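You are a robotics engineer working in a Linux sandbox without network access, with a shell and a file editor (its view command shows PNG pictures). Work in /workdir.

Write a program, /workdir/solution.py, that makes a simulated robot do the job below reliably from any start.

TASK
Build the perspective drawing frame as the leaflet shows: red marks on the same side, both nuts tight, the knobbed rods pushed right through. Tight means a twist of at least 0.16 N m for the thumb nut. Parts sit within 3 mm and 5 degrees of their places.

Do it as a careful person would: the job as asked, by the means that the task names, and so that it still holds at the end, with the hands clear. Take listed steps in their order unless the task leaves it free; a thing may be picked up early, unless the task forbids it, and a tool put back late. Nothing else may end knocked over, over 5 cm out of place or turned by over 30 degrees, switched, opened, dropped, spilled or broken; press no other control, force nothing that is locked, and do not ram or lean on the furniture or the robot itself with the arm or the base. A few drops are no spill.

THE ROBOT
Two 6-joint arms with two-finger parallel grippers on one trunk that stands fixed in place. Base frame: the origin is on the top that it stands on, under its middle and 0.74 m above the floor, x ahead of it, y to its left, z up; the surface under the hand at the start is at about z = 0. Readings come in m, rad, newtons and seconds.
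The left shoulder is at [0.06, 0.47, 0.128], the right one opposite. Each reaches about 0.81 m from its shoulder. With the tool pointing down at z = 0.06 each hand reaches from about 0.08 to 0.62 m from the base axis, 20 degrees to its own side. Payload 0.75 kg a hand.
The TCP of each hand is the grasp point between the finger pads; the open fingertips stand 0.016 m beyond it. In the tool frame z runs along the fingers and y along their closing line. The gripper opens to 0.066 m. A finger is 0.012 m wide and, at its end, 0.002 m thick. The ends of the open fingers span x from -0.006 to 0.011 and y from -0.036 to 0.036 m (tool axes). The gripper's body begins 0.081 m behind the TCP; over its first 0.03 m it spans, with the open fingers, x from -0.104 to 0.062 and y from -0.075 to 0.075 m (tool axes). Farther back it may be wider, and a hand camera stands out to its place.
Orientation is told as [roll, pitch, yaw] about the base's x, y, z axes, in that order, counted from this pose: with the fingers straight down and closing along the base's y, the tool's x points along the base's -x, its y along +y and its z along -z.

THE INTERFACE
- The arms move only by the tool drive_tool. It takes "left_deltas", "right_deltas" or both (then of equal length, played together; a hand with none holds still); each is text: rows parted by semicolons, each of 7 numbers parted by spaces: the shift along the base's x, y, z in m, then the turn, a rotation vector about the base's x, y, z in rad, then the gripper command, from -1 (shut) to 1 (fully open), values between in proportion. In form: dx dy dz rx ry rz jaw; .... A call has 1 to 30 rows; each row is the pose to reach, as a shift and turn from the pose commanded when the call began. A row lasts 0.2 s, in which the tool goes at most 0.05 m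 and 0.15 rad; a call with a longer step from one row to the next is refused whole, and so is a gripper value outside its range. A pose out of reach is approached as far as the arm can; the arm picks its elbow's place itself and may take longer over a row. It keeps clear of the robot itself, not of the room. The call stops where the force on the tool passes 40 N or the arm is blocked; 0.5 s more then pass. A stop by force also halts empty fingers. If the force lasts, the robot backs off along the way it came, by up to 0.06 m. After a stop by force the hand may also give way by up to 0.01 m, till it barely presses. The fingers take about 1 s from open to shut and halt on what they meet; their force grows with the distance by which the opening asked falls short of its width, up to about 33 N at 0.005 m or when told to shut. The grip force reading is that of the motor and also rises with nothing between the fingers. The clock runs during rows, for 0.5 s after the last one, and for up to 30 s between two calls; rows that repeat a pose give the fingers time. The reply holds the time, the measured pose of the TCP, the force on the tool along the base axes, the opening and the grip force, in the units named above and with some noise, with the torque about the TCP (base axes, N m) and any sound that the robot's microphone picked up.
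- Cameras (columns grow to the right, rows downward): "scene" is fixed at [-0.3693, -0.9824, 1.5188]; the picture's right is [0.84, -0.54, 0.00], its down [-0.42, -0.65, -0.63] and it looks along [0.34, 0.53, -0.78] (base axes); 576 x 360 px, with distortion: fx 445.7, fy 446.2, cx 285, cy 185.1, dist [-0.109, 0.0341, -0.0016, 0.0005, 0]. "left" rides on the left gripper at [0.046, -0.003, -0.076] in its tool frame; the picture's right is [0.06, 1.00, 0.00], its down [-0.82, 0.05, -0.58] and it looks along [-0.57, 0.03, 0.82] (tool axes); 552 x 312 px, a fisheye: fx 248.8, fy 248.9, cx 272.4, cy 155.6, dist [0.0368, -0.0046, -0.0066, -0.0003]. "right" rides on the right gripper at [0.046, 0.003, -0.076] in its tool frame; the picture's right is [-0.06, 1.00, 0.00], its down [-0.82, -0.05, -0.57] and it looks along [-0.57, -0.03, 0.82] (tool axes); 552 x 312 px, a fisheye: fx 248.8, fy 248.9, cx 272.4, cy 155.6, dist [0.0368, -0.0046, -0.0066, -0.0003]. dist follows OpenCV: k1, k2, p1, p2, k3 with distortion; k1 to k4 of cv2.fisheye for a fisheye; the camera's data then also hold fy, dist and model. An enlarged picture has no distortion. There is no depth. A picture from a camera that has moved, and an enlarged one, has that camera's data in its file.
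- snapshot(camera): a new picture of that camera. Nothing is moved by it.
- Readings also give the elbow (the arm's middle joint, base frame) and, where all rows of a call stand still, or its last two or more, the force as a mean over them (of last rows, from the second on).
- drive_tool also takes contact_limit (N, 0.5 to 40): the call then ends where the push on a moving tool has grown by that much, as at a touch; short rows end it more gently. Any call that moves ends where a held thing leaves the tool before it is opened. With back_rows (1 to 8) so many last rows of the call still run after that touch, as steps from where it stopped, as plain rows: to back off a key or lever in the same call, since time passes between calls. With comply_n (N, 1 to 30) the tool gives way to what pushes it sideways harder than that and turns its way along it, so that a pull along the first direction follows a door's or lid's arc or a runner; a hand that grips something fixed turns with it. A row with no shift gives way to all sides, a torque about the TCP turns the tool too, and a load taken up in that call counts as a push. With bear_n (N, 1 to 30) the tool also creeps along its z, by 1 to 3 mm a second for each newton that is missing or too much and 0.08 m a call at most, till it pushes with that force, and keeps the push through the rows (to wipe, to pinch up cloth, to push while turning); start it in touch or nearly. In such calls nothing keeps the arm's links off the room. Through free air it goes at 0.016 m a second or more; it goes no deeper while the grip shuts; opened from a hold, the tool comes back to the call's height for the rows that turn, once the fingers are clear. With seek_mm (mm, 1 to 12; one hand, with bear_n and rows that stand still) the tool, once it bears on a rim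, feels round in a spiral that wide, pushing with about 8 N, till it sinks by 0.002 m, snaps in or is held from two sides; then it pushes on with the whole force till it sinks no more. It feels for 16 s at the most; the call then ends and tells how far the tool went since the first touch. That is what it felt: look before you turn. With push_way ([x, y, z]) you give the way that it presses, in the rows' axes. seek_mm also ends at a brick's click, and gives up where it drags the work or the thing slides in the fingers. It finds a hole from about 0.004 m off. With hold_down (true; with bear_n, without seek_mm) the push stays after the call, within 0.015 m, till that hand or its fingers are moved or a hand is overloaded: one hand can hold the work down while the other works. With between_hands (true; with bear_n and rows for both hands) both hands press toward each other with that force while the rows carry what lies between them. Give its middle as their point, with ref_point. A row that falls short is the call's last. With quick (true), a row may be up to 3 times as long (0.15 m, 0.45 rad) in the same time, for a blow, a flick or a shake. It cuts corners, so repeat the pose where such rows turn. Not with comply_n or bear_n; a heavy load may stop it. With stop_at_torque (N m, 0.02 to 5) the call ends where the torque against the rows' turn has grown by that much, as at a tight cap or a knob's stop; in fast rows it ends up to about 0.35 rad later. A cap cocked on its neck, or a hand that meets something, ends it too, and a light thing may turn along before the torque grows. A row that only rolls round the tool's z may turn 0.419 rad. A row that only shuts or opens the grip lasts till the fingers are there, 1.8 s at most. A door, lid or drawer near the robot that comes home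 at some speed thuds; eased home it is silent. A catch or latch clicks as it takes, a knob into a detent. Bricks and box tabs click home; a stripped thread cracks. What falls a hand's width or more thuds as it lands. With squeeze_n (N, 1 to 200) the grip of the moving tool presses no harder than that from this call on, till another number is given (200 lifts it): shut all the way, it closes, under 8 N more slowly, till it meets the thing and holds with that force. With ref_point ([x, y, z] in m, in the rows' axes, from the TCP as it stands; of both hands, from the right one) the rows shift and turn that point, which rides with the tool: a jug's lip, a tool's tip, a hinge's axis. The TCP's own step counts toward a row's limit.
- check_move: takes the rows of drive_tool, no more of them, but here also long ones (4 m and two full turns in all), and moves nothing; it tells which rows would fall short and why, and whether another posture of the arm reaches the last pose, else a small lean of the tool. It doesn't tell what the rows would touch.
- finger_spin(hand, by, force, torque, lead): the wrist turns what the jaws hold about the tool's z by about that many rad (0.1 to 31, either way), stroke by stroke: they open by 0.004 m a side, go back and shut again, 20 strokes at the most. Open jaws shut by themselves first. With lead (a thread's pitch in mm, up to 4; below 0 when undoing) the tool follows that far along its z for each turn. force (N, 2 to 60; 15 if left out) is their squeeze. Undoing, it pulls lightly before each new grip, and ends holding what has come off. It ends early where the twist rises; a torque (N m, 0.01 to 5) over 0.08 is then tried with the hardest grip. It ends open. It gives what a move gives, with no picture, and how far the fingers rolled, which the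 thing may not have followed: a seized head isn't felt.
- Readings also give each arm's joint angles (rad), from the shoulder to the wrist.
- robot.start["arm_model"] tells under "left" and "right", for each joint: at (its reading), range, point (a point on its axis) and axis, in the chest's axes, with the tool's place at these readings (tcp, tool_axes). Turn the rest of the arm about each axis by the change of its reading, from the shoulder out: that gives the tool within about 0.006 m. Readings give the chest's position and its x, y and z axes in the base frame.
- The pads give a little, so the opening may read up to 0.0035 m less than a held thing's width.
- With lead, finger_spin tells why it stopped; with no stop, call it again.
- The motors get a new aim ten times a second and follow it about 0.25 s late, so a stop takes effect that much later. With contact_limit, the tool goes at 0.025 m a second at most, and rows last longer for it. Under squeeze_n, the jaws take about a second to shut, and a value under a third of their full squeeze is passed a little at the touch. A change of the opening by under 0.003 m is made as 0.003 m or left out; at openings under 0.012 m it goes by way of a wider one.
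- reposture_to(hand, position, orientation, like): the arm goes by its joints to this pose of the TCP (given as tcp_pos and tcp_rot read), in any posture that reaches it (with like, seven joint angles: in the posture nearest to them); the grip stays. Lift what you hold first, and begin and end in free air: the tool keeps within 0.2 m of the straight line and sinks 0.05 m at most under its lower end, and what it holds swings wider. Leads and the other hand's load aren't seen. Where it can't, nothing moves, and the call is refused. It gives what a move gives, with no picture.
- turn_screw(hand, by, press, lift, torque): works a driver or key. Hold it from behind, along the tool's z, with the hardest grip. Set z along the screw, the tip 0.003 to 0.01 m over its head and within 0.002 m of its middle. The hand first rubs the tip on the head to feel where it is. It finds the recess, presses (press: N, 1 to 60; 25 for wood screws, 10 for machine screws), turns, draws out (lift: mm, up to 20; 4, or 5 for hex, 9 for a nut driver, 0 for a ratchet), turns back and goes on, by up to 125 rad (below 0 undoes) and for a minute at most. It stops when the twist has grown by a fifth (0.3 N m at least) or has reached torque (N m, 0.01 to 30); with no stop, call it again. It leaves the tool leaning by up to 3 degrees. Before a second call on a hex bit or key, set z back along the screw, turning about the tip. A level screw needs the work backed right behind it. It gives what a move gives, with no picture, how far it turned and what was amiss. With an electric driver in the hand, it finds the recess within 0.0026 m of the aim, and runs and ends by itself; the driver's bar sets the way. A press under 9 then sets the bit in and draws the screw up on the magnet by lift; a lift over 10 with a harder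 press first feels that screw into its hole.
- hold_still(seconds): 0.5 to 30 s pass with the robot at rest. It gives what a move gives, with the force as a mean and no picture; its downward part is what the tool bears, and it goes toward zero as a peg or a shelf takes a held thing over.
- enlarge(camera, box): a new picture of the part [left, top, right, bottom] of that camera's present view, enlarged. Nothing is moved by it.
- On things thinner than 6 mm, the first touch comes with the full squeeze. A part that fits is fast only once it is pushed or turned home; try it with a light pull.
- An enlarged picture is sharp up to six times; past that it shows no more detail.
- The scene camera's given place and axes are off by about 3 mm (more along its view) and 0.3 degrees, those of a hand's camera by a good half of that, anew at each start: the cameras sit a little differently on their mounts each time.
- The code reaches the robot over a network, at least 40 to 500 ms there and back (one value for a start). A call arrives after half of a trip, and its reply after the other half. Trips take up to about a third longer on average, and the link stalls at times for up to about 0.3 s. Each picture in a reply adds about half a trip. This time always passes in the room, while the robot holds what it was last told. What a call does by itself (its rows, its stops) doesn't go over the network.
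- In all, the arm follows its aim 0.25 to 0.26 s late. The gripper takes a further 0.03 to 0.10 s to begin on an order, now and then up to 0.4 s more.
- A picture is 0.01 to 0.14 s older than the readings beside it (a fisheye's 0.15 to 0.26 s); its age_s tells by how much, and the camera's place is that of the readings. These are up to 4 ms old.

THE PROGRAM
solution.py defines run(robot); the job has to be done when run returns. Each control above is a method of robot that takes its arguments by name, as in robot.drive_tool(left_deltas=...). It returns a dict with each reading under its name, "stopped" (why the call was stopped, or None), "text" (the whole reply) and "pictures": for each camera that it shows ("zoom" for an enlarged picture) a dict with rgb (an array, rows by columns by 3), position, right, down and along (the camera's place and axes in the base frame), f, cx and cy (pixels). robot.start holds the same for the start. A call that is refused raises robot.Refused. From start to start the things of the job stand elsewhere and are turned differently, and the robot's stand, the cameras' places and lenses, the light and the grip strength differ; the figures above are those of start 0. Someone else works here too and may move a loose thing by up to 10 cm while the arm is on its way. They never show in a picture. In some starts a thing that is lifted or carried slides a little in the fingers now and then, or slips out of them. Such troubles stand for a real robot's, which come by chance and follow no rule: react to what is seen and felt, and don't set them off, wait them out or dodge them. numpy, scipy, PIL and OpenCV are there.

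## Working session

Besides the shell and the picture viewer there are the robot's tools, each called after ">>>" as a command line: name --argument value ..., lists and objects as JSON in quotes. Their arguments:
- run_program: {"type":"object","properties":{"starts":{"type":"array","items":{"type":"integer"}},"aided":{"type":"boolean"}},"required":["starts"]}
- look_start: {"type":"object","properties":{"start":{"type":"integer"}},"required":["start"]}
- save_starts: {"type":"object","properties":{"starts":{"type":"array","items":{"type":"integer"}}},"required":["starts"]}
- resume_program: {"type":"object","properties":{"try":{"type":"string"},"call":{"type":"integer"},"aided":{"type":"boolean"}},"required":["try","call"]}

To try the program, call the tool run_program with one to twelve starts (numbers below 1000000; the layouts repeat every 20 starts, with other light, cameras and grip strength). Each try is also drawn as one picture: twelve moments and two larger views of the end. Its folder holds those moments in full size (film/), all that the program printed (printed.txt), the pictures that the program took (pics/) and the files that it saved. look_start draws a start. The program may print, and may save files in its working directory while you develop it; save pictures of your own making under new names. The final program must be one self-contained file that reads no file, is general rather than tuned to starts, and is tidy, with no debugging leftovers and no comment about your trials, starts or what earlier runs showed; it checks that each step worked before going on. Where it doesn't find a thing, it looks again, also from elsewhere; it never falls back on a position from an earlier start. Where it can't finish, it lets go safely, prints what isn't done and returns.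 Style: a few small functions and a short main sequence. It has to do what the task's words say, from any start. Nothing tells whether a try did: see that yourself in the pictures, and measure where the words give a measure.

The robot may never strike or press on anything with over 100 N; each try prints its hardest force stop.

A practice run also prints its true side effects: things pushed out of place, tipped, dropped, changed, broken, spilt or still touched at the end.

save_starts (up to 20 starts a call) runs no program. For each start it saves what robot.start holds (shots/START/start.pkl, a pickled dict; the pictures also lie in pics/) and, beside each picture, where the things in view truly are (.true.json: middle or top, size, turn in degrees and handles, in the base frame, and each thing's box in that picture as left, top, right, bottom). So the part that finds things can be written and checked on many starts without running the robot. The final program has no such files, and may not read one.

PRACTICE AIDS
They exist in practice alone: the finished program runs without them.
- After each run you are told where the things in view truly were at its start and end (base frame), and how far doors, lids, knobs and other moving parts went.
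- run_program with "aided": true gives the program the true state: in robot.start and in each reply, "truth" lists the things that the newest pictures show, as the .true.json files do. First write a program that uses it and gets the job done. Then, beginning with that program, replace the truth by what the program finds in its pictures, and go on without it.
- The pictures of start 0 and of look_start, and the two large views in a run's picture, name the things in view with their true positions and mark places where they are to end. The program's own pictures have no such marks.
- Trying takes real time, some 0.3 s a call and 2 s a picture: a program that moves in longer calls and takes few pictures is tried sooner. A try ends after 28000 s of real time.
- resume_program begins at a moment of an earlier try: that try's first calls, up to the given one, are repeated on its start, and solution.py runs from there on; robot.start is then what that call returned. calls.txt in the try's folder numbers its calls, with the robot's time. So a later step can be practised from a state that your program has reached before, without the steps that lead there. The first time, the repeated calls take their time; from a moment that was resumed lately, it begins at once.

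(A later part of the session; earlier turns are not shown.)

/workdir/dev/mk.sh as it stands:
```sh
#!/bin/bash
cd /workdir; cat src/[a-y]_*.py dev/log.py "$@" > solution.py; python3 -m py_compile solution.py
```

View /workdir/runs/045_start410/film.png

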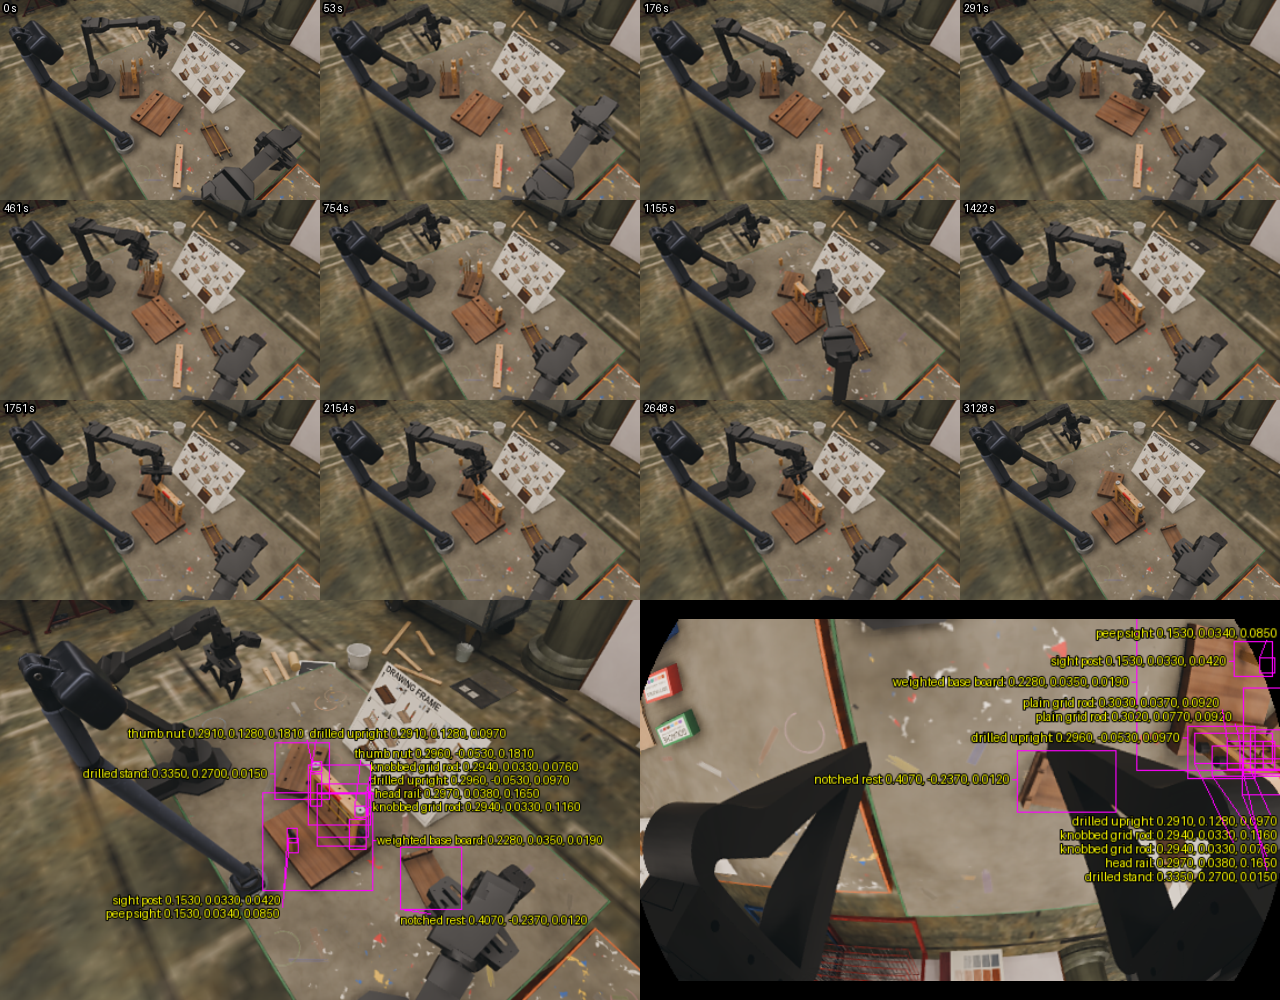

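```bash
cd /workdir; cat src/k_build.py
```

```text
# ---------------------------------------------------------------- handling the parts

# A seat is a pose on a parent. Its mouths are how far short of it the part meets a hole, the stride is the step by
# which to feel round for one, and play and sag tell how the part may stand once it is let go.
Seat = collections.namedtuple("Seat", "parent pose mouths stride play sag", defaults=[np.eye(4)])
FULL_GRIP, LIGHT_GRIP = 200, 12
IN_HAND = spread((1.5, 0.5, 1.5), (1, 2.5, 1))
SLID = spread((4, 0.5, 6), (1, 8, 1))


def reach_for(world, arm, thing, hold):
    """Bring the open fingers round the thing, looking at it on the way."""
    world.park(world.other(arm))
    arm.jaw = min(hold.width + GAPE, OPEN)
    world.travel(arm, thing.world @ hold.pose @ shift(-Z * BACK))
    world.confirm(arm, thing, (thing.world @ hold.pose)[:3, 3], 0.55)
    back = -(thing.world @ hold.pose)[:3, 2] * 0.01
    arm.settle(shift(back * 3.5) @ thing.world @ hold.pose, back)
    world.confirm(arm, thing, (thing.world @ hold.pose)[:3, 3], 0.35)
    end = thing.world @ hold.pose
    arm.go(arm.run_up(shift(back * 3) @ end, back) + arm.line(shift(back * 3) @ end, end, 0.006))
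    if hold.overlap < 0.004:
        arm.glide(shift(-Z * 0.004) @ end, 0.002, push=np.r_[-2 * Z, 0, 0, 0])


def close_on(arm, part, width, squeeze):
    """Shut the fingers, which have to meet the part at its width."""
    arm.grip(0, squeeze_n=squeeze)
    if not max(width - 0.005, 0.0015) < arm.opening < width + 0.003:
        arm.grip(width + GAPE)
        arm.glide(arm.hand.T @ shift(-Z * BACK))
        raise Trouble(f"the fingers missed the {part.name}")
    arm.held_width = arm.opening


def fetch(world, part, carry):
    """Grip the part."""
    arm, hold, world.in_work = carry.arm, carry.hold, part
    reach_for(world, arm, part, hold)
    off = gap(np.eye(4), inv(arm.hand.T) @ part.world @ hold.pose)
    close_on(arm, part, hold.width, FULL_GRIP)
    part.origin = part.destination = (part.parent, part.T)
    part.T, part.parent, arm.held = twist(off * (1, 0, 1, 0, 1, 0)) @ inv(hold.pose), arm.hand, part
    world.belief.reset(part, in_axes(part.T, IN_HAND))


def pick_up(world, part, carry):
    fetch(world, part, carry)
    carry.arm.glide(shift(Z * LIFT) @ carry.arm.hand.T)


def let_go(world, arm, parent, T, doubt, back=BACK):
    """Open the fingers on a part that now stands at T on the parent, and draw the hand back."""
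    part = arm.held
    arm.relax()
    arm.grip(arm.opening + GAPE if arm.holding else OPEN)
    part.T, part.parent, arm.held = T, parent, None
    world.belief.reset(part, doubt)
    arm.glide(arm.hand.T @ shift(-Z * back))


def look_at_held(world, view, part, loose):
    """Correct the pose of a part in the fingers, also if it has slid or swung; tells whether it was seen."""
    T = part.T
    for doubt, degrees in [(IN_HAND * loose, 0)] + [(SLID, degrees) for degrees in (0, 14, -14, 28, -28)]:
        part.T = turn(Y * degrees * DEG) @ T
        world.belief.loosen(part, in_axes(part.T, doubt))
        least = 0.75 if degrees else 0.6
        if world.fit(view, part, least).share >= least:
            return True
    part.T = T
    world.belief.reset(part, in_axes(T, IN_HAND))
    return False


def put_down(world, arm, goal):
    """Stand the held part on a flat top."""
    part = arm.held
    world.travel(arm, shift(Z * LIFT) @ goal @ inv(part.T))
    view = arm.picture(goal[:3, 3], 0.6)
    world.fit(view, world.named("board")[0])
    look_at_held(world, view, part, 1.0)
    end = goal @ inv(part.T)
    arm.settle(shift(Z * 0.008) @ end, Z * 0.01)
    arm.glide(shift(-Z * 0.001) @ end, 0.003, push=np.r_[-2 * Z, 0, 0, 0])
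    off = gap(goal, part.world)
    if norm(off[:3]) > 0.008:
        raise Trouble(f"the {part.name} does not come down where it should")
    spot = shift(off[:3] * (1, 1, 0)) @ goal
    let_go(world, arm, None, spot, in_axes(pose(spot[:3, :3]), spread((2, 2, 0), (0, 0, 2))))


def set_aside(world, part, planned):
    """Move a loose part to where planned bodies neither touch it nor wall it in; tells whether it was moved."""
    def safe(T):
        untouched = merged(planned).apart(part.shape, T, 0.02) > 0.016
        return untouched and plan_carry(world, part, T, [T], planned=planned).cost < limit

    limit = plan_carry(world, part, part.world, [part.world]).cost + 5
    if limit == np.inf or safe(part.world):
        return False
    for spots in free_spots(world, part, [rest_of(part)], part.middle, planned):
        spots = [spot @ twin for spot in spots if safe(spot) for twin in part.kind.twins]
        carry = spots and plan_carry(world, part, part.world, spots)
        if carry and carry.cost < limit + 1:
            pick_up(world, part, carry)
            put_down(world, carry.arm, spots[carry.goal])
            return True
    return False


# ---------------------------------------------------------------- fitting a part into its seat

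PECKS = np.array([(0, 0)] * 3 + sorted(itertools.product((0, -1, 1), repeat=2), key=norm)[1:]
                 + [(-2, 0), (2, 0), (0, -2), (0, 2)])
# Tries at pressing a part home: the force in N, the wiggle before it in mm, and the mm that may be left.
PRESSES = ((3, 0, 1.5), (5, 0, 2.5), (6, 3, 3.5), (6, 6, 4), (9, 6, 4), (9, 3, 4.5), (12, 0, 4.5))


class Fitting:
    """A held part on its way into its seat, along its own z."""

    slack, height = 1.5 * MM, 0

    def __init__(self, world, arm, seat, twin):
        self.world, self.arm, self.part, self.seat, self.twin = world, arm, arm.held, seat, twin
        skin = self.part.shape.skin
        self.tip, self.foot = Z * skin[:, 2].min(), skin[skin[:, 2] < skin[:, 2].min() + 1e-4]

    @property
    def goal(self):
        return self.seat.parent.world @ self.seat.pose @ self.twin

    @property
    def axis(self):
        return self.goal[:3, 2]

    @property
    def entrance(self):
        return apply(self.goal, self.tip + Z * self.seat.mouths[0])

    @property
    def short(self):
        """How far the part has yet to go, at the point of its foot that lags most."""
        return apply(inv(self.goal) @ self.part.world, self.foot)[:, 2].max() - self.tip[2]

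    def past(self, mouth):
        return self.short < mouth - self.slack

    def hand_at(self, short, aside=(0, 0)):
        return self.goal @ shift((*aside, short)) @ inv(self.part.T)

    def hand_home(self):
        return self.hand_at(0)

    def push(self, force):
        return np.r_[-force * self.axis, 0, 0, 0]

    def look(self, half_angle, loose):
        """Correct the poses of the part and its seat; tells whether both were seen."""
        eye, grip = self.arm.camera.world[:3, 3], self.arm.hand.T[:3, 3]
        view = self.arm.picture(eye + unit(self.entrance - eye) + unit(grip - eye) * (half_angle > 0.4), half_angle)
        self.world.nudged(self.seat.parent, 0.8 * self.seat.parent.built)
        marks = self.seat.parent.chain()[::-1]
        marks += [thing for thing in self.world.things if thing.built and thing.name in ("upright", "rail")]
        found = [self.world.fit(view, mark).share >= 0.6 for mark in dict.fromkeys(marks) if mark is not self.part]
        if "rod" in self.part.name and self.short > self.seat.mouths[0]:
            look_at_held(self.world, view, self.part, loose)
            swing_to_tip(view, self.part, grip)
        return look_at_held(self.world, view, self.part, loose) and any(found)

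    def line_up(self, mouth, careful):
        """Bring the part just before a mouth of its seat, and look."""
        for half_angle, loose in ((0.6, 0.3), (0.3, 0.05)) if careful else ((0.35, 0.5),):
            tip = apply(self.part.T, self.tip) * (mouth == self.seat.mouths[0])
            self.arm.settle(self.hand_at(mouth + 0.001 + 2 * self.slack), self.axis * 0.009, tip)
            self.look(half_angle, loose)

    def peck(self, mouth, aside):
        """Push at a mouth, a little aside of its middle; tells whether the part went in."""
        start, end = self.hand_at(mouth + 0.003, aside), self.hand_at(mouth - 0.005, aside)
        self.arm.go(self.arm.run_up(start, self.axis * 0.009) + self.arm.line(start, end, 0.002), self.push(0))
        return self.past(mouth - 0.0005)

    def enter(self, mouth):
        """Peck at a mouth and round it, till the part goes in."""
        for count, aside in enumerate(PECKS * self.seat.stride):
            self.line_up(mouth, careful=count % 4 == 0)
            if self.peck(mouth, aside):
                return True
        return False

    def wiggle(self, force, radius):
        """Circle under a push, so that the part frees itself where it has caught."""
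        short, turns = self.short, np.linspace(0, 1, 24)
        ring = np.column_stack([np.cos(4.5 * math.pi * turns), np.sin(4.5 * math.pi * turns)])
        ring *= radius * np.minimum(4 * turns, 1)[:, None]
        joints = [self.arm.joints_for(self.hand_at(short, aside)) for aside in [*ring, ring[-1] / 2, (0, 0)]]
        self.arm.go(joints, self.push(force))

    def press_home(self):
        """Push the part in, freeing it where it catches; tells whether it is seen to be home."""
        for force, radius, left in PRESSES:
            if not (self.past(self.seat.mouths[0]) or self.enter(self.seat.mouths[0])):
                return False
            if radius:
                self.wiggle(force - 1, radius * MM)
            self.arm.glide(self.hand_home(), 0.005, push=self.push(force))
            self.look(0.6, 1.0)
            if self.short < left * MM:
                return True
        return False

    def go_on(self):
        """Like press_home, for a part that has been gripped anew in its seat."""
        return self.press_home()

    def finish(self):
        """Let go of the part, which is in its seat, and see that it stays."""
        let_go(self.world, self.arm, self.seat.parent, self.seat.pose @ self.seat.sag, self.seat.play)
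        self.world.confirm(self.arm, self.part, self.entrance, 0.6)

    def back_out(self):
        """Draw the part out of its seat."""
        self.arm.relax()
        out = self.axis * max(self.seat.mouths[0] + HOVER - self.short, 0)
        self.arm.glide(shift(out) @ self.arm.hand.T, push=self.push(0))


class Planting(Fitting):
    """A plain rod on its way into its loose hole. Slid down along one wall, it stays upright enough for the rail."""

    def hand_home(self):
        return shift(3 * MM * self.seat.parent.world[:3, 1]) @ self.hand_at(0)


class Threading(Fitting):
    """A knobbed rod on its way through the uprights. It goes by feel, as a level push could slide the board."""

    slack = 3.5 * MM

    def look(self, half_angle, loose):
        return super().look(half_angle, 0.03 if self.past(self.seat.mouths[0]) else loose)

    def approach(self, short):
        if self.short > short + 2 * self.slack:
            self.arm.glide(self.hand_at(short))
            self.look(0.6, 1.0)

    def peck(self, mouth, aside):
        start = self.hand_at(mouth + 2 * self.slack, aside)
        self.arm.go(self.arm.run_up(start, self.axis * 0.009), self.push(0))
        return self.arm.feel(start, self.hand_at(mouth - 3 * self.slack, aside))

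    def press_home(self):
        for mouth in self.seat.mouths:
            if not self.past(mouth):
                self.approach(mouth + HOVER)
                if not self.enter(mouth):
                    return False
        self.approach(0.02)
        self.arm.feel(self.arm.hand.T, self.hand_at(-2 * self.slack))
        self.look(0.6, 1.0)
        return self.short < 2 * self.slack

    def go_on(self):
        """The rod is set level first, as it would bind in its hole."""
        self.arm.glide(self.hand_at(self.short), 0.002)
        return self.press_home()


WRIST_ROLL, PITCH, THREAD, NUT_GAPE = 2.8, 1 * MM, 6.8 * MM, 50 * MM
TIGHT, WRIST_FRICTION, MARGIN = 0.16, 0.12, 0.06


class Screwing(Fitting):
    """A thumb nut on its way down its stud."""

    height, stud_end = THREAD, 0

    def peck(self, mouth, aside):
        """The nut is on if the hand sinks deeper than it did on the stud's end."""
        super().peck(mouth, aside)
        level = arm_frames(self.arm.side, self.arm.hand.q)[0][2, 3]
        self.stud_end = max(self.stud_end, level)
        return level < self.stud_end - 1.3 * MM

    def press_home(self):
        mouth = self.seat.mouths[0]
        self.line_up(mouth, careful=False)
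        self.peck(mouth, (0, 4.5 * MM))
        return self.enter(mouth)

    def go_on(self):
        self.height = norm(self.part.origin[1][:3, 3] - self.seat.pose[:3, 3])
        return True

    def leave(self, back):
        let_go(self.world, self.arm, self.seat.parent, self.seat.pose @ shift(Z * self.height), self.seat.play, back)

    def grip_anew(self, roll, squeeze):
        """Let go, roll the wrist and grip the nut again."""
        arm, nut = self.arm, self.part
        self.leave(0.02)
        arm.jaw = NUT_GAPE
        arm.roll(roll)
        self.world.confirm(arm, nut, nut.middle, 0.4)
        heading = turn(Z * (yaw_of(inv(nut.world) @ arm.hand.T) - math.pi))
        arm.settle(nut.world @ at(0, 0, 20.5) @ heading @ pose(DOWN), self.axis * 0.012)
        close_on(arm, nut, 24 * MM, squeeze)
        nut.origin, arm.held = (nut.parent, nut.T), nut
        nut.attach(arm.hand)
        arm.follow(arm.line(arm.hand.T, shift(-Z * PITCH) @ arm.hand.T, 0.008), self.push(1))

    def tighten(self):
        """Turn on in small steps till the twist is ample or the knurl starts to slip; gives the twist on the nut."""
        arm, felt, narrowest = self.arm, [0, 0, 0], self.arm.opening
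        while len(felt) < 45 and felt[-3] < TIGHT + WRIST_FRICTION + MARGIN and arm.opening < narrowest + 0.45 * MM:
            if arm.roll(0.035):
                break
            felt, narrowest = sorted(felt + [arm.twist]), min(narrowest, arm.opening)
        return felt[-3] - WRIST_FRICTION

    def finish(self):
        """Spin the nut down with a light grip, and tighten it with the full one on the same flats of its knurl."""
        arm = self.arm
        arm.grip(0, squeeze_n=LIGHT_GRIP)
        for _ in range(14):
            first = arm.rolled
            seated = arm.roll(WRIST_ROLL - first, 0.25, stop_at_torque=0.05)
            self.height = max(self.height - (arm.rolled - first) / (2 * math.pi) * PITCH, 0)
            if seated:
                self.grip_anew(-math.pi * (arm.rolled > 0.5), FULL_GRIP)
                torque = self.tighten()
                if torque > TIGHT:
                    print(f"A thumb nut is tightened with about {torque:.2f} N m.")
                    self.height = 0
                    return self.leave(BACK)
            self.grip_anew(-WRIST_ROLL - arm.rolled, LIGHT_GRIP)
        self.leave(BACK)
        raise Trouble("a nut does not get tight")


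FITTINGS = {"rod": Planting, "knobbed rod": Threading, "nut": Screwing}


# ---------------------------------------------------------------- building

def seat_poses(part, seat):
    return seat.parent.world @ seat.pose @ part.kind.twins


def held_plan(world, arm, goals, depth):
    """How the part can be brought to one of the goal poses as it is held."""
    return plan_carry(world, arm.held, None, goals, depth, [arm], [Hold(inv(arm.held.T), arm.opening + 0.002, 0, 0)])


def fit_in(world, arm, seat):
    """Put the held part into the seat."""
    part, carry = arm.held, held_plan(world, arm, seat_poses(arm.held, seat), seat.mouths[0])
    if carry.arm is None:
        raise Trouble(f"the {part.name} cannot be brought to its seat as it is held")
    fitting = FITTINGS.get(part.name, Fitting)(world, arm, seat, part.kind.twins[carry.goal])
    if part.name == "nut":
        fitting.twin = turn(Z * (SIDE[arm.side] * arm.joints_for(fitting.hand_at(0))[5] + WRIST_ROLL)) @ fitting.twin
    part.destination = (seat.parent, seat.pose @ shift(Z * fitting.height))
    world.travel(arm, fitting.hand_at(seat.mouths[0] + HOVER))
    try:
        if not fitting.look(0.6, 1.0):
            raise Trouble(f"the {part.name} or its seat cannot be seen")
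        if not fitting.press_home():
            raise Trouble(f"the {part.name} does not go into its seat")
    except Trouble:
        if arm.holding:
            fitting.back_out()
        elif isinstance(fitting, Threading) and fitting.past(seat.mouths[0]):
            part.destination = (seat.parent, seat.pose @ shift(Z * fitting.short))
        raise
    fitting.finish()


def push_home(world, part, seat, halfway=None):
    """Take a new grip on a part that is on its way into its seat, and finish."""
    short = norm(part.T[:3, 3] - seat.pose[:3, 3])
    carry = plan_carry(world, part, part.world, seat_poses(part, seat)[:1], short, ways=part.kind.holds, lift=0)
    if carry.arm is None:
        raise Trouble(f"the {part.name} cannot be gripped to push it home")
    fetch(world, part, carry)
    world.belief.reset(part, in_axes(part.T, IN_HAND / 10))
    arm, fitting = carry.arm, FITTINGS.get(part.name, Fitting)(world, carry.arm, seat, np.eye(4))
    with contextlib.suppress(Trouble):
        if fitting.go_on():
            return fitting.finish()
    if arm.holding and halfway:
        fitting.seat = halfway
        arm.glide(fitting.hand_at(0), push=fitting.push(0))
        fitting.finish()
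    elif arm.holding:
        let_go(world, arm, seat.parent, inv(seat.parent.world) @ part.world, spread(2, 1))
    raise Trouble(f"the {part.name} cannot be pushed home")


def best_carry(world, parts, seat):
    """How to bring one of the parts straight to the seat, and which."""
    plans = [(plan_carry(world, part, part.world, seat_poses(part, seat), seat.mouths[0], ways=part.kind.holds), part)
             for part in parts]
    return min(plans, key=lambda plan: plan[0].cost)


def leave_at(world, arm, parent, T):
    """Leave the held part at this pose on the parent: in a hole of the stand, or resting on a top."""
    if parent and parent.name == "stand":
        depth = 30 * MM - apply(T, arm.held.shape.skin)[:, 2].min()
        fit_in(world, arm, Seat(parent, T, [depth], 1 * MM, spread(0.5, 2)))
    else:
        put_down(world, arm, parent.world @ T if parent else T)


def take_one(world, parts, seats):
    """Pick up the part that is best placed for one of the seats; if none is, move one to a better place first."""
    for _ in range(4):
        for seat in seats:
            carry, part = best_carry(world, parts, seat)
            if carry.arm:
                pick_up(world, part, carry)
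                return carry.arm
        relays = [(plan_relay(world, part, seat_poses(part, seats[0])[0], seats[0].mouths[0]), part) for part in parts]
        relay, part = min(relays, key=lambda plan: plan[0].cost)
        if not relay.carry:
            break
        pick_up(world, part, relay.carry)
        leave_at(world, relay.carry.arm, relay.parent, relay.pose)
    raise Trouble(f"no way is found to bring a {parts[0].name} to its seat")


def install(world, name, *seats):
    """Build in one part of this name, from whatever state an earlier attempt has left. A second seat is halfway in."""
    parts, home = [part for part in world.named(name) if not part.built], seats[0]
    part, seat = next((part for part in parts if part.parent is home.parent), None), None
    if part is None:
        arm = next((arm for arm in world.arms if arm.held), None) or take_one(world, parts, seats)
        part = arm.held
        seat = next((seat for seat in seats if held_plan(world, arm, seat_poses(part, seat), seat.mouths[0]).arm), home)
        fit_in(world, arm, seat)
    if seat is not home:
        push_home(world, part, *seats)
    part.seat = home


def steps(world):
    """The leaflet's steps: a part's name and its seat, and a seat halfway in where it may need a new grip."""
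    board, rail, post = (world.named(name)[0] for name in ("board", "rail", "post"))
    hole = at(0, 0, 99)
    in_one_hole = in_axes(inv(hole), spread((0.4, 0.4, 3), (2, 0.7, 0))), hole @ turn(Y * 5 * DEG) @ inv(hole)
    in_both_holes = spread((0.4, 0.4, 3), (0.2, 0.2, 0))
    for x in (91, -91):
        yield "upright", Seat(board, at(x, 65, 37), [24 * MM], 0.6 * MM, spread((0.4, 0.4, 0.2), (0.4, 0.4, 1.5)))
    for x in (40, 0, -40):
        yield "rod", Seat(board, at(x, 75, 13), [24 * MM], 1.5 * MM, spread(0.3, (2.5, 2.5, 0)))
    yield "rail", Seat(board, at(0, 69, 157), [24 * MM], 1.5 * MM, spread(0.4, 1))
    for x in (91, -91):
        yield "nut", Seat(rail, at(x, -4, 16), [8.5 * MM], 1.3 * MM, spread((0.4, 0.4, 1), (0.5, 0.5, 0)))
    for z in (77, 117):
        yield ("knobbed rod", Seat(board, at(-110, 65, 0) @ lying(z), [212 * MM, 30 * MM], 1.6 * MM, in_both_holes),
               Seat(board, at(-8, 65, 0) @ lying(z), [110 * MM], 1.6 * MM, *in_one_hole))
    yield "post", Seat(board, at(0, -75, 25), [14 * MM], 0.6 * MM, spread(0.4, 1))
    yield "peep sight", Seat(post, at(0, 0, 31.8), [16 * MM], 0.6 * MM, spread(0.4, 1))
```

```bash
cd /workdir; ls runs/045_start410; ls runs/045_start410/film; head -c 1500 runs/045_start410/calls.txt; echo; cat dev/trace.py; cat dev/rs.py
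```

```text
calls.txt
film
film.png
pics
printed.txt
solution.py
00_0s.png
01_53s.png
02_176s.png
03_291s.png
04_461s.png
05_754s.png
06_1155s.png
07_1422s.png
08_1751s.png
09_2154s.png
10_2648s.png
11_3128s.png
1 0.9 s reposture_to
2 1.9 s reposture_to
3 4.0 s drive_tool
4 6.0 s drive_tool
5 10.3 s drive_tool
6 15.4 s drive_tool
7 15.8 s enlarge
8 20.1 s drive_tool
9 20.6 s enlarge
10 21.1 s enlarge
11 21.5 s enlarge
12 24.6 s drive_tool
13 24.9 s enlarge
14 28.4 s drive_tool
15 28.7 s enlarge
16 32.8 s drive_tool
17 33.1 s enlarge
18 35.5 s drive_tool
19 40.2 s drive_tool
20 40.6 s enlarge
21 45.0 s drive_tool
22 45.3 s enlarge
23 45.9 s enlarge
24 46.4 s enlarge
25 49.4 s drive_tool
26 49.8 s enlarge
27 53.2 s drive_tool
28 53.5 s enlarge
29 57.6 s drive_tool
30 57.9 s enlarge
31 90.3 s drive_tool
32 97.2 s drive_tool
33 98.5 s drive_tool
34 98.8 s enlarge
35 114.2 s drive_tool
36 115.3 s drive_tool
37 121.3 s drive_tool
38 121.6 s enlarge
39 142.5 s drive_tool
40 146.4 s drive_tool
41 146.8 s enlarge
42 154.8 s drive_tool
43 155.1 s enlarge
44 158.9 s drive_tool
45 161.0 s drive_tool
46 164.4 s drive_tool
47 165.8 s drive_tool
48 167.6 s drive_tool
49 169.4 s drive_tool
50 169.7 s enlarge
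51 176.4 s drive_tool
52 176.7 s enlarge
53 180.4 s drive_tool
54 182.2 s drive_tool
55 189.1 s drive_tool
56 192.4 s drive_tool
57 193.8 s drive_tool
58 195.4 s drive_tool
59 197.3 s drive_tool
60 197.6 s enlarge
61 205.8 s drive_tool
62 212.1 s drive_tool
63 212.5 s enlarge
64 216.2 s drive_tool
65 218.1 s drive_tool
66 221.4 s drive_tool
67 222.6 s drive_tool
68 224.3 s drive_tool
69 226.1 s drive_tool
70 226.5 s enlarge
71 233.7 s drive_tool
72 240.7 s drive_tool
73 243.6 s drive_tool
74 243

# ---- development tracing
import traceback, os
TR=open('trace.txt','w'); ST=dict(n=0,L=None,view=None,drawn=[],t0=time.process_time())
def note(*a):
    print(f"[{len(ST['L'].log)-1} {ST['L'].last['time']:.0f}s]",*a,file=TR,flush=True)
def f1(v,k=1e3): return '('+' '.join(f'{x*k:.1f}' for x in v)+')'
def d6(d): return f1(d[:3])+f1(d[3:],1/DEG)
def overlay():
    v=ST['view']
    if v is None: return
    im=np.ascontiguousarray((255*(v.rgb[...,::-1]/255)**0.75).astype(np.uint8))
    for px,good in ST['drawn']:
        for p,g in zip(px,good): cv2.circle(im,(int(round(p[0])),int(round(p[1]))),0 if g else 1,(0,255,0) if g else (0,0,255),-1)
    cv2.putText(im,str(v.call),(4,18),0,0.6,(0,255,255),2); cv2.imwrite(f'o{v.call:04d}.jpg',im,[1,88]); ST['view']=None; ST['drawn']=[]
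_pic=Arm.picture
def pic_(self,point,half):
    overlay(); v=_pic(self,point,half); v.call=len(ST['L'].log)-1; ST['view']=v; return v
Arm.picture=pic_
_fs=Fit.search
def fs_(self,*a):
    r=_fs(self,*a); self.result=inv(self.view.camera.world)@self.body.world; return r
Fit.search=fs_
Arm.force=property(lambda s:np.array(s.reply[s.side+'_force'],float))
_bfit=Belief.fit
def bfit_(self,view,body,others,least):
    before=inv(view.camera.world)@body.world; f=_bfit(self,view,body,others,least)
    c=body.shape.skin.mean(0); d=np.r_[view.camera.world[:3,:3]@(apply(f.result,c)-apply(before,c)),view.camera.world[:3,:3]@gap(before,f.result)[3:]]
    if f.seen>0 or view is ST['view']: note(f'   fit@{view.call} {body.name} {f.share:.2f}x{f.seen:.0f} moved {d6(d)}','' if f.share>=least else 'REJECTED')
    if view is ST['view']:
        b=Body('b',body.shape,view.camera.world@f.result); t=edge_points(view,b,[o for o in others if o is not body])
        if len(t):
            _,px,n,dk=image_edges(view,b,t); off,w=nearest_edges(edge_strength(view,px,n,dk,2),1.2); ST['drawn'].append((px,(w>0)&(np.abs(off)<1.5)))
    return f
Belief.fit=bfit_
Fitting.off=property(lambda s:apply(inv(s.goal)@s.part.world,s.tip)-s.tip)
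_res=Arm.resume
def res_(self):
    a=self.reply; _res(self); note('   resume',self.side[0],d6(gap(read_pose(a,self.side),read_pose(self.reply,self.side))),'REFUSED' if a is self.reply else '','OUT OF REACH' if 'out of reach' in a['text'] else '')
Arm.resume=res_
_lsq=least_squares
def least_squares(*a,**k):
    r=_lsq(*a,**k)
    if norm(r.fun)>0.001: note('   limit',f1(r.fun[:3]),f1(r.fun[3:],20/DEG),r.active_mask)
    return r
_follow=Arm.follow
def follow_(self,joints,push=None,**o):
    r=_follow(self,joints,push,**o); T=arm_frames(self.side,joints[-1])[0]
    note(f'   {self.side[0]} n{len(joints)} to {f1(T[:3,3])} miss {d6(gap(T,self.hand.T))} F{f1(self.force,1)} op {self.opening*1e3:.1f}','sag('+' '.join(f'{v*1e3:.0f}' for v in self.sag)+')' if push is None else 'push',r or ''); return r
Arm.follow=follow_
def traced(owner,name,show=lambda *a,**k:'',after=lambda r,*a,**k:None):
    f=getattr(owner,name) if owner else globals()[name]
    def g(*a,**k):
        s=show(*a,**k)
        if s is not None: note(name,s)
        try: r=f(*a,**k)
        except Trouble as e: note('TROUBLE in',name,e); raise
        s=after(r,*a,**k)
        if s is not None: note(name,'->',s)
        return r
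    setattr(owner,name,g) if owner else globals().__setitem__(name,g)
def where(t): return f'{t.name} {f1(t.middle)} yaw {yaw_of(t.world)/DEG:.1f} z {f1(t.world[:3,2],1)}'
def tilt_(h): return round(math.copysign(angle(h.pose[:3,2],-Z),-h.pose[2,0])/DEG)
traced(None,'fetch',lambda w,p,c:f'{where(p)} by {c.arm.side} tilt {tilt_(c.hold)} w {c.hold.width*1e3:.0f} cost {c.cost:.1f} cpu {time.process_time()-ST["t0"]:.0f}',lambda r,w,p,c:f'opening {c.arm.opening*1e3:.1f}')
traced(None,'put_down',lambda w,a,g:f1(g[:3,3]))
traced(None,'push_board',lambda w,b,s:f'{s.side} {f1(s.track[0][:2])} {s.track[0][2]/DEG:.0f} to {f1(s.track[-1][:2])} {s.track[-1][2]/DEG:.0f} at {f1(s.spot[:3,3])} pusher {[np.allclose(p,s.pusher) for p in PUSHERS].index(True)} cpu {time.process_time()-ST["t0"]:.0f}',lambda r,w,b,s:f'{f1(b.T[:2,3])} {yaw_of(b.T)/DEG:.0f}')
traced(None,'install',lambda w,n,*a,**k:dump(w) or '===== '+n,lambda r,*a,**k:'done')
traced(Search,'finds',lambda *a,**k:None,lambda r,s,*a,**k:where(s.thing) if r else f'{s.thing.name} NOT FOUND')
traced(None,'recover',lambda w,keep:f'keep={keep}')
traced(None,'bring_board',lambda w:dump(w) or '=====')
traced(None,'true_up',lambda w:dump(w) or '=====')
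traced(None,'push_home',lambda w,p,*a:p.name)
traced(Search,'stays',lambda *a:None,lambda r,s:None if r else s.thing.name+' GONE')
traced(Fitting,'enter',lambda f,*a:None,lambda r,f,m:f'{m*1e3:.0f} {r} {f1(f.off)}')
traced(Fitting,'wiggle',lambda f,*a:f'{a} at {f1(f.off)}')
traced(Fitting,'press_home',lambda f,*a:None,lambda r,f:f'{r} {f1(f.off)}')
_stt=swing_to_tip
def swing_to_tip(view,rod,pivot):
    a=rod.world; _stt(view,rod,pivot); note('   tip swung',f1(rod.world[:3,3]-a[:3,3]))
for C in (Fitting,Threading): traced(C,'peck',lambda f,*a:None,lambda r,f,m,a:f'{f.part.name} aside {f1(a)} {r} {f1(f.off)}')
traced(Threading,'press_home',lambda f,*a:None,lambda r,f:f'{r} {f1(f.off)}')
traced(Fitting,'back_out',lambda f:f1(f.off))
traced(Fitting,'look',lambda *a:None,lambda r,f,*a:f'{r} off {f1(f.off)}{f1(gap(np.eye(4),inv(f.goal)@f.part.world)[3:],1/DEG)}')
traced(Screwing,'tighten',lambda f:None,lambda r,f:f'{r:.2f} height {f.height*1e3:.1f} '+('TOO HIGH' if f.height>2.5*MM else ''))
traced(Screwing,'peck',lambda f,*a:None,lambda r,f,m,a:f'nut {r} level {(f.stud_end-arm_frames(f.arm.side,f.arm.hand.q)[0][2,3])*1e3:.1f}')
traced(Arm,'feel',lambda *a:None,lambda r,a,*k:f'{r} {f1(a.force,1)}')
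traced(Search,'candidates',lambda *a:None,lambda r,s,*a:f'{s.thing.name} {[(round(f[0]), f1(f[2][:3, 3])) for f in r[:5]]}')
traced(None,'inspect',lambda w:None,lambda r,w:'INSPECT '+' '.join(f'{p.name[:3]}{f1(apply(p.T, p.shape.skin.mean(0)) - apply(p.seat.pose, p.shape.skin.mean(0)))}' for p in w.things if p.built))
import io, base64, zlib, sys
class _P(pickle.Pickler):
    def persistent_id(s,o):
        if o is ST['L']: return ('robot',)
        if isinstance(o,type) and o.__name__ in globals() and globals()[o.__name__] is o: return ('class',o.__name__)
        if isinstance(o,Kind): return ('kind',next(n for n,k in KINDS.items() if k is o))
        if isinstance(o,Shape): return ('shape',next((n for n,k in KINDS.items() if k.shape is o),None))
        if isinstance(o,dict) and 'pictures' in o: return ('reply',)
class _U(pickle.Unpickler):
    def persistent_load(s,p):
        return {'robot':lambda:ST['L'],'class':lambda:globals()[p[1]],'kind':lambda:KINDS[p[1]],'shape':lambda:KINDS[p[1]].shape if p[1] else robot_shape(),'reply':lambda:ST['L'].start}[p[0]]()
def dump(w):
    if ST['L'].log[-1][0]!='drive_tool': w.arms[0].grip(w.arms[0].jaw)
    b=io.BytesIO(); _P(b).dump((w,LENS_DATA,ST['L'].base+len(ST['L'].log)-1)); open(f"state{ST['L'].base+len(ST['L'].log)-1:04d}.b64",'wb').write(base64.b64encode(zlib.compress(b.getvalue())))
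STATE=None
def old_state(w):
    w.in_work=getattr(w,'in_work',None)
    for a in w.arms: a.sag_doubt=getattr(a,'sag_doubt',1.0)
    for step in itertools.islice(steps(w),sum(t.__dict__.get('built',0) for t in w.things)):
        min((t for t in w.named(step[0]) if t.__dict__.get('built')),key=lambda t:norm(t.T[:3,3]-step[1].pose[:3,3])).seat=step[1]
def main(L): _run(L)
def resumed(w):
    for step in itertools.islice(steps(w),sum(t.built for t in w.things),None): persist(w,install,*step)
    persist(w,true_up); withdraw(w)
_run=run
def run(robot):
    global LENS_DATA
    L=ST['L']=Log(robot); L.base=0
    try:
        if STATE:
            w,LENS_DATA,L.base=_U(io.BytesIO(zlib.decompress(base64.b64decode(STATE[min(STATE,key=lambda t:abs(t-robot.start['time']))])))).load()
            L.start={**robot.start,'pictures':{k:{**v,'rgb':np.zeros((312,552,3))} for k,v in LENS_DATA.items()}}; [setattr(t,'seat',t.__dict__.get('seat')) for t in w.things]; old_state(w); w.now()
            try: resumed(w)
            except Trouble as t: print('Not done:',t)
        else:
            LENS_DATA={s:{k:v for k,v in robot.start['pictures'][s].items() if k!='rgb'} for s in SIDE}; main(L)
    except Exception: traceback.print_exc(); traceback.print_exc(file=TR)
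    finally: overlay(); L.save(); note('cpu',time.process_time()-ST['t0']); TR.close()
"""rs.py run:state ... [scripts]: build a solution that resumes at those states"""
import sys,glob,subprocess,os
os.chdir('/workdir'); S={}
for a in sys.argv[1:]:
    if ':' in a:
        run,n=a.split(':'); d=glob.glob(f'runs/{run}*')[0]
        t=[float(l.split()[1]) for l in open(d+'/calls.txt') if l.split()[0]==n][0]; S[t]=open(f'{d}/state{int(n):04d}.b64').read(); print(os.path.basename(d),n,t)
open('/tmp/state.py','w').write(f'STATE={S!r}\n')
subprocess.run(['dev/mk.sh','dev/trace.py','/tmp/state.py']+[a for a in sys.argv[1:] if ':' not in a])
```

```bash
cd /workdir; cat src/f_arm.py
```

```text
# ---------------------------------------------------------------- one arm

OPEN = 0.066
RUN_UP, MOST_SAG = 0.014, np.repeat([7 * MM, 1.5 * DEG], 3)
DROOP = np.array([0, 42, 30, 100, 100, 0]) * 1e-3
STIFFNESS = np.array([82.0, 205.0, 236.0, 54.0, 68.0, 23.0])


class Trouble(Exception):
    """A step did not work out."""


def levers(side, q):
    """The lever that the hand's weight has about each joint."""
    T, points, axes = arm_frames(side, q)
    return (np.cross(apply(T, -0.1 * Z) - points, -Z) * axes).sum(1)


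def droop(side, q):
    """How far the hand's weight bends each joint."""
    return DROOP * levers(side, q)


def dead_band(side, q):
    """How far friction makes each joint trail its command."""
    return np.array([5, max(30 * abs(levers(side, q)[1]) - 2.5, 4), 7, 1.5, 1.5, 4]) * 1e-3


class Hand(Body):
    """The true pose of a hand, from its joint readings and from what these are off by."""

    jitter = spread(0.15, 0.03)

    def __init__(self, side):
        super().__init__(side + " hand")
        self.side, self.error, self.q = side, np.zeros(10), np.zeros(6)

    def error_basis(self, q):
        """Joint errors for each unknown: six offsets, and sag in step with the hand's weight."""
        load = levers(self.side, q) / (1, 0.4, 0.3, 0.1, 0.1, 1)
        return np.hstack([np.eye(6), np.diag(load)[:, 1:5]])

    def read(self, q):
        self.q, self.true_q = q, q + self.error_basis(q) @ self.error
        self.T = arm_frames(self.side, self.true_q)[0]

    def reading_for(self, true_q):
        return true_q - self.error_basis(true_q) @ self.error

    def rates(self):
        R = self.T[:3, :3]
        return block_diag(R.T, R.T) @ jacobian(self.side, self.true_q) @ self.error_basis(self.q)

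    def correct(self, change):
        self.error = self.error + change
        self.read(self.q)


class Arm:
    """Drives one arm, allowing for the friction and softness of its joints."""

    def __init__(self, robot, side, belief):
        self.robot, self.side, self.belief = robot, side, belief
        self.hand, self.sag_doubt, self.stopped = Hand(side), 0.0, None
        mount = inv(read_pose(robot.start, side)) @ camera_pose(robot.start["pictures"][side])
        self.camera = Body("camera", T=mount, parent=self.hand)
        belief.reset(self.hand, np.diag(np.array([1.5, 1.5, 1.5, 2, 2, 2, 0.8, 0.8, 0.8, 0.8]) * DEG) ** 2)
        belief.reset(self.camera, spread(2, 0.2))
        self.jaw, self.held, self.held_width = OPEN, None, 0
        self.hand.read(read_joints(robot.start, side))
        self.update(robot.start)
        self.resume()

    def update(self, reply):
        """Take in the readings of a reply."""
        self.reply, self.opening = reply, reply[self.side + "_opening"]
        q = read_joints(reply, self.side)
        travel = norm(q - self.hand.q)
        self.belief.loosen(self.hand, np.diag([1] * 6 + [0] * 4) * (0.12 * DEG) ** 2 * (travel + 0.01))
        self.sag_doubt += 10 * travel
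        self.hand.read(q)
        self.hand.shape = hand_shape(round(self.opening / MM * 2) / 2)

    @property
    def holding(self):
        return self.held is not None and self.opening > max(self.held_width / 2, 0.0015)

    def joints_for(self, T):
        """Joint angles for a pose; at their limits, those that bring the hand, or what it holds, closest to it."""
        error, point = self.hand.true_q - self.hand.q, self.held.T if self.held else np.eye(4)
        low, high = JOINT_LOW + np.maximum(error, 0) + 0.02, JOINT_HIGH + np.minimum(error, 0) - 0.02
        q = joint_angles(self.side, T)
        if (np.clip(q, low, high) == q).all():
            return q
        weights = np.repeat([1, 0.05], 3)
        nearest = least_squares(lambda q: gap(arm_frames(self.side, q)[0] @ point, T @ point) * weights,
                                np.clip(q, low, high), bounds=(low, high))
        if norm(nearest.fun) > 0.012:
            raise Trouble(f"a pose is out of the {self.side} arm's reach")
        return nearest.x

    def play(self, rows, **options):
        """One call of the robot. Returns why it stopped, if it did."""
        text = "; ".join(" ".join(f"{v:.5f}" for v in (*row, self.jaw / OPEN * 2 - 1)) for row in rows)
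        self.update(self.robot.drive_tool(**{self.side + "_deltas": text}, **options))
        self.aim, self.stopped = moved(self.aim, rows[-1]), self.reply["stopped"]
        if self.stopped or "out of reach" in self.reply["text"]:
            self.resume()
        return self.stopped

    def send(self, poses, **options):
        """Play commanded poses, in as many calls as they need. Returns why it stopped, if it did."""
        rows, last = [], self.aim
        for T in poses:
            d = gap(last, T)
            count = int(max(norm(d[:3]) / 0.045, norm(d[3:]) / 0.14)) + 1
            rows += [moved(last, d * (k + 1) / count) for k in range(count)]
            last = T
        for first in range(0, len(rows), 30):
            if self.play([gap(self.aim, T) for T in rows[first:first + 30]], **options):
                break
        return self.stopped

    def roll(self, by, step=0.4, **options):
        """Turn the hand about its own z. Returns why it stopped, if it did."""
        angles = np.r_[np.linspace(0, by, int(abs(by) / step) + 2)[1:], by]
        return self.play([np.r_[0, 0, 0, self.aim[:3, 2] * a] for a in angles], **options)

    @property
    def rolled(self):
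        return SIDE[self.side] * self.hand.q[5]

    @property
    def twist(self):
        """The torque with which the hand turns about its z, the wrist's friction included."""
        return -float(self.hand.T[:3, 2] @ self.reply[self.side + "_torque"])

    def resume(self):
        """Command the pose that the hand is at, so that the command is known again after the robot has changed it."""
        self.sag, self.sag_doubt = np.zeros(6), 1.0
        self.aim = arm_frames(self.side, np.clip(self.hand.q - droop(self.side, self.hand.q), -3.04, 3.04))[0]
        position, orientation = self.aim[:3, 3], Rotation.from_matrix(self.aim[:3, :3] @ DOWN).as_euler("xyz")
        with contextlib.suppress(self.robot.Refused):
            self.update(self.robot.reposture_to(
                hand=self.side, position=position.tolist(), orientation=orientation.tolist(),
                like=list(self.reply[self.side + "_joint angles"])))

    def commands(self, joints, push):
        """Poses to command for true joint angles, and how far each joint runs at the end without turning back.

        Each joint is led by its dead band and by its share of the push.
        """
        last, run, poses = self.hand.q.copy(), np.zeros(6), []
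        band = dead_band(self.side, last)
        rest = joint_angles(self.side, moved(self.aim, self.sag)) + droop(self.side, last) - last
        rest = 0.5 * np.clip(rest, -band, band)
        for q, wrench in zip(map(self.hand.reading_for, joints), np.broadcast_to(push, (len(joints), 6))):
            step = (q - last) * (np.abs(q - last) > 1e-3)
            run, last = np.where(step * run < 0, step, run + step), last + step
            lead = np.where(run, np.sign(run) * dead_band(self.side, q), rest)
            lead += jacobian(self.side, q).T @ wrench / STIFFNESS
            poses.append(moved(arm_frames(self.side, q + lead - droop(self.side, q))[0], -self.sag))
        return poses, run

    def follow(self, joints, push=None):
        """Go through true joint angles. With no push the hand is free, and what it misses by is allowed for next."""
        poses, run = self.commands(joints, 0.0 if push is None else push)
        stopped = self.send(poses + poses[-1:])
        if push is None and not stopped:
            gain = self.sag_doubt / (self.sag_doubt + 1)
            miss = (self.hand.true_q - joints[-1]) * (np.abs(run) > 0.7 * RUN_UP)
            self.sag = np.clip(self.sag + gain * jacobian(self.side, joints[-1]) @ miss, -MOST_SAG, MOST_SAG)
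            self.sag_doubt = gain + 0.2
        return stopped

    def feel(self, start, end):
        """Go along a line in short steps, till something holds the hand back; tells whether it got to the end."""
        joints, way, lags = self.line(start, end, 1.5 * MM), unit(gap(start, end)[:3]), []
        for q, command in zip(joints, self.commands(joints, 0.0)[0]):
            stopped = self.send([command])
            lags.append(gap(self.hand.T, arm_frames(self.side, q)[0])[:3] @ way)
            if stopped or lags[-1] > min(lags) + 2.8 * MM:
                return False
        return True

    def line(self, start, end, step):
        """Joint angles along a straight way that ends gently."""
        d = gap(start, end)
        count = int(max(norm(d[:3]) / step, norm(d[3:]) / (4 * step))) + 1
        return [self.joints_for(moved(start, d * k / count)) for k in (*range(1, count), count - 0.3, count)]

    def go(self, joints, push=None):
        """A move that has to go through."""
        stopped = self.follow(joints, push)
        if stopped:
            raise Trouble(f"the {self.side} arm was stopped: {stopped}")

    def glide(self, T, step=0.008, push=None):
        """Go straight to a pose."""
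        self.go(self.line(self.hand.T, T, step), push)

    def run_up(self, T, back):
        """Joint angles that lead to a pose from a shift farther back, with every joint under way at the end."""
        goal = self.joints_for(T)
        run = goal - self.joints_for(shift(back) @ T)
        run = np.where(run > -1e-3, np.maximum(run, RUN_UP), np.minimum(run, -RUN_UP))
        last_stretch = [goal - run * share for share in (1, 1, 0.65, 0.3, 0.1, 0)]
        return self.line(self.hand.T, shift(back) @ T, 0.01) + last_stretch

    def settle(self, T, back, tip=(0, 0, 0)):
        """Come to a pose from farther back, and again till the tip (in the hand's axes) is close to its place."""
        for _ in range(3):
            self.go(self.run_up(T, back))
            miss = apply(T, tip) - apply(self.hand.T, tip)
            if norm(np.cross(miss, unit(back))) < 1.6 * MM and abs(miss @ unit(back)) < 2.2 * MM:
                break

    def rise(self, height):
        """Go up to this height, drawing in toward the shoulder as far as the reach asks."""
        up = shift(Z * max(height - self.hand.T[2, 3], 0)) @ self.hand.T
        inward = (shoulder(self.side) - up[:3, 3]) * (1, 1, 0)
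        poses = [shift(inward * share) @ up for share in np.arange(0, 0.5, 0.05)]
        self.glide(next((T for T in poses if within_limits(joint_angles(self.side, T), 0.1)), self.hand.T), 0.02)

    def relax(self):
        """Stop pressing on whatever the hand touches."""
        self.follow([self.hand.true_q], np.zeros(6))

    def grip(self, width, **options):
        self.jaw = float(np.clip(width, 0, OPEN))
        self.send([self.aim], **options)

    def picture(self, point, half_angle):
        """An enlarged picture from the hand's camera toward a point."""
        ray = unit(apply(inv(self.camera.world), point))
        lens = self.robot.start["pictures"][self.side]
        height, width = lens["rgb"].shape[:2]
        u, v = unit(ray[:2]) * angle(ray, Z) * lens["f"] + (lens["cx"], lens["cy"])
        half = half_angle * lens["f"]
        u, v = np.clip(u, half, width - half), np.clip(v, 4, height - 4)
        tall = min(half, v, height - v)
        box = [int(round(k)) for k in (u - half, v - tall, u + half, v + tall)]
        return View(self.robot.enlarge(camera=self.side, box=box)["pictures"]["zoom"], self.camera)
```

```bash
cd /workdir; dev/mk.sh dev/trace.py
```

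```text
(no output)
```

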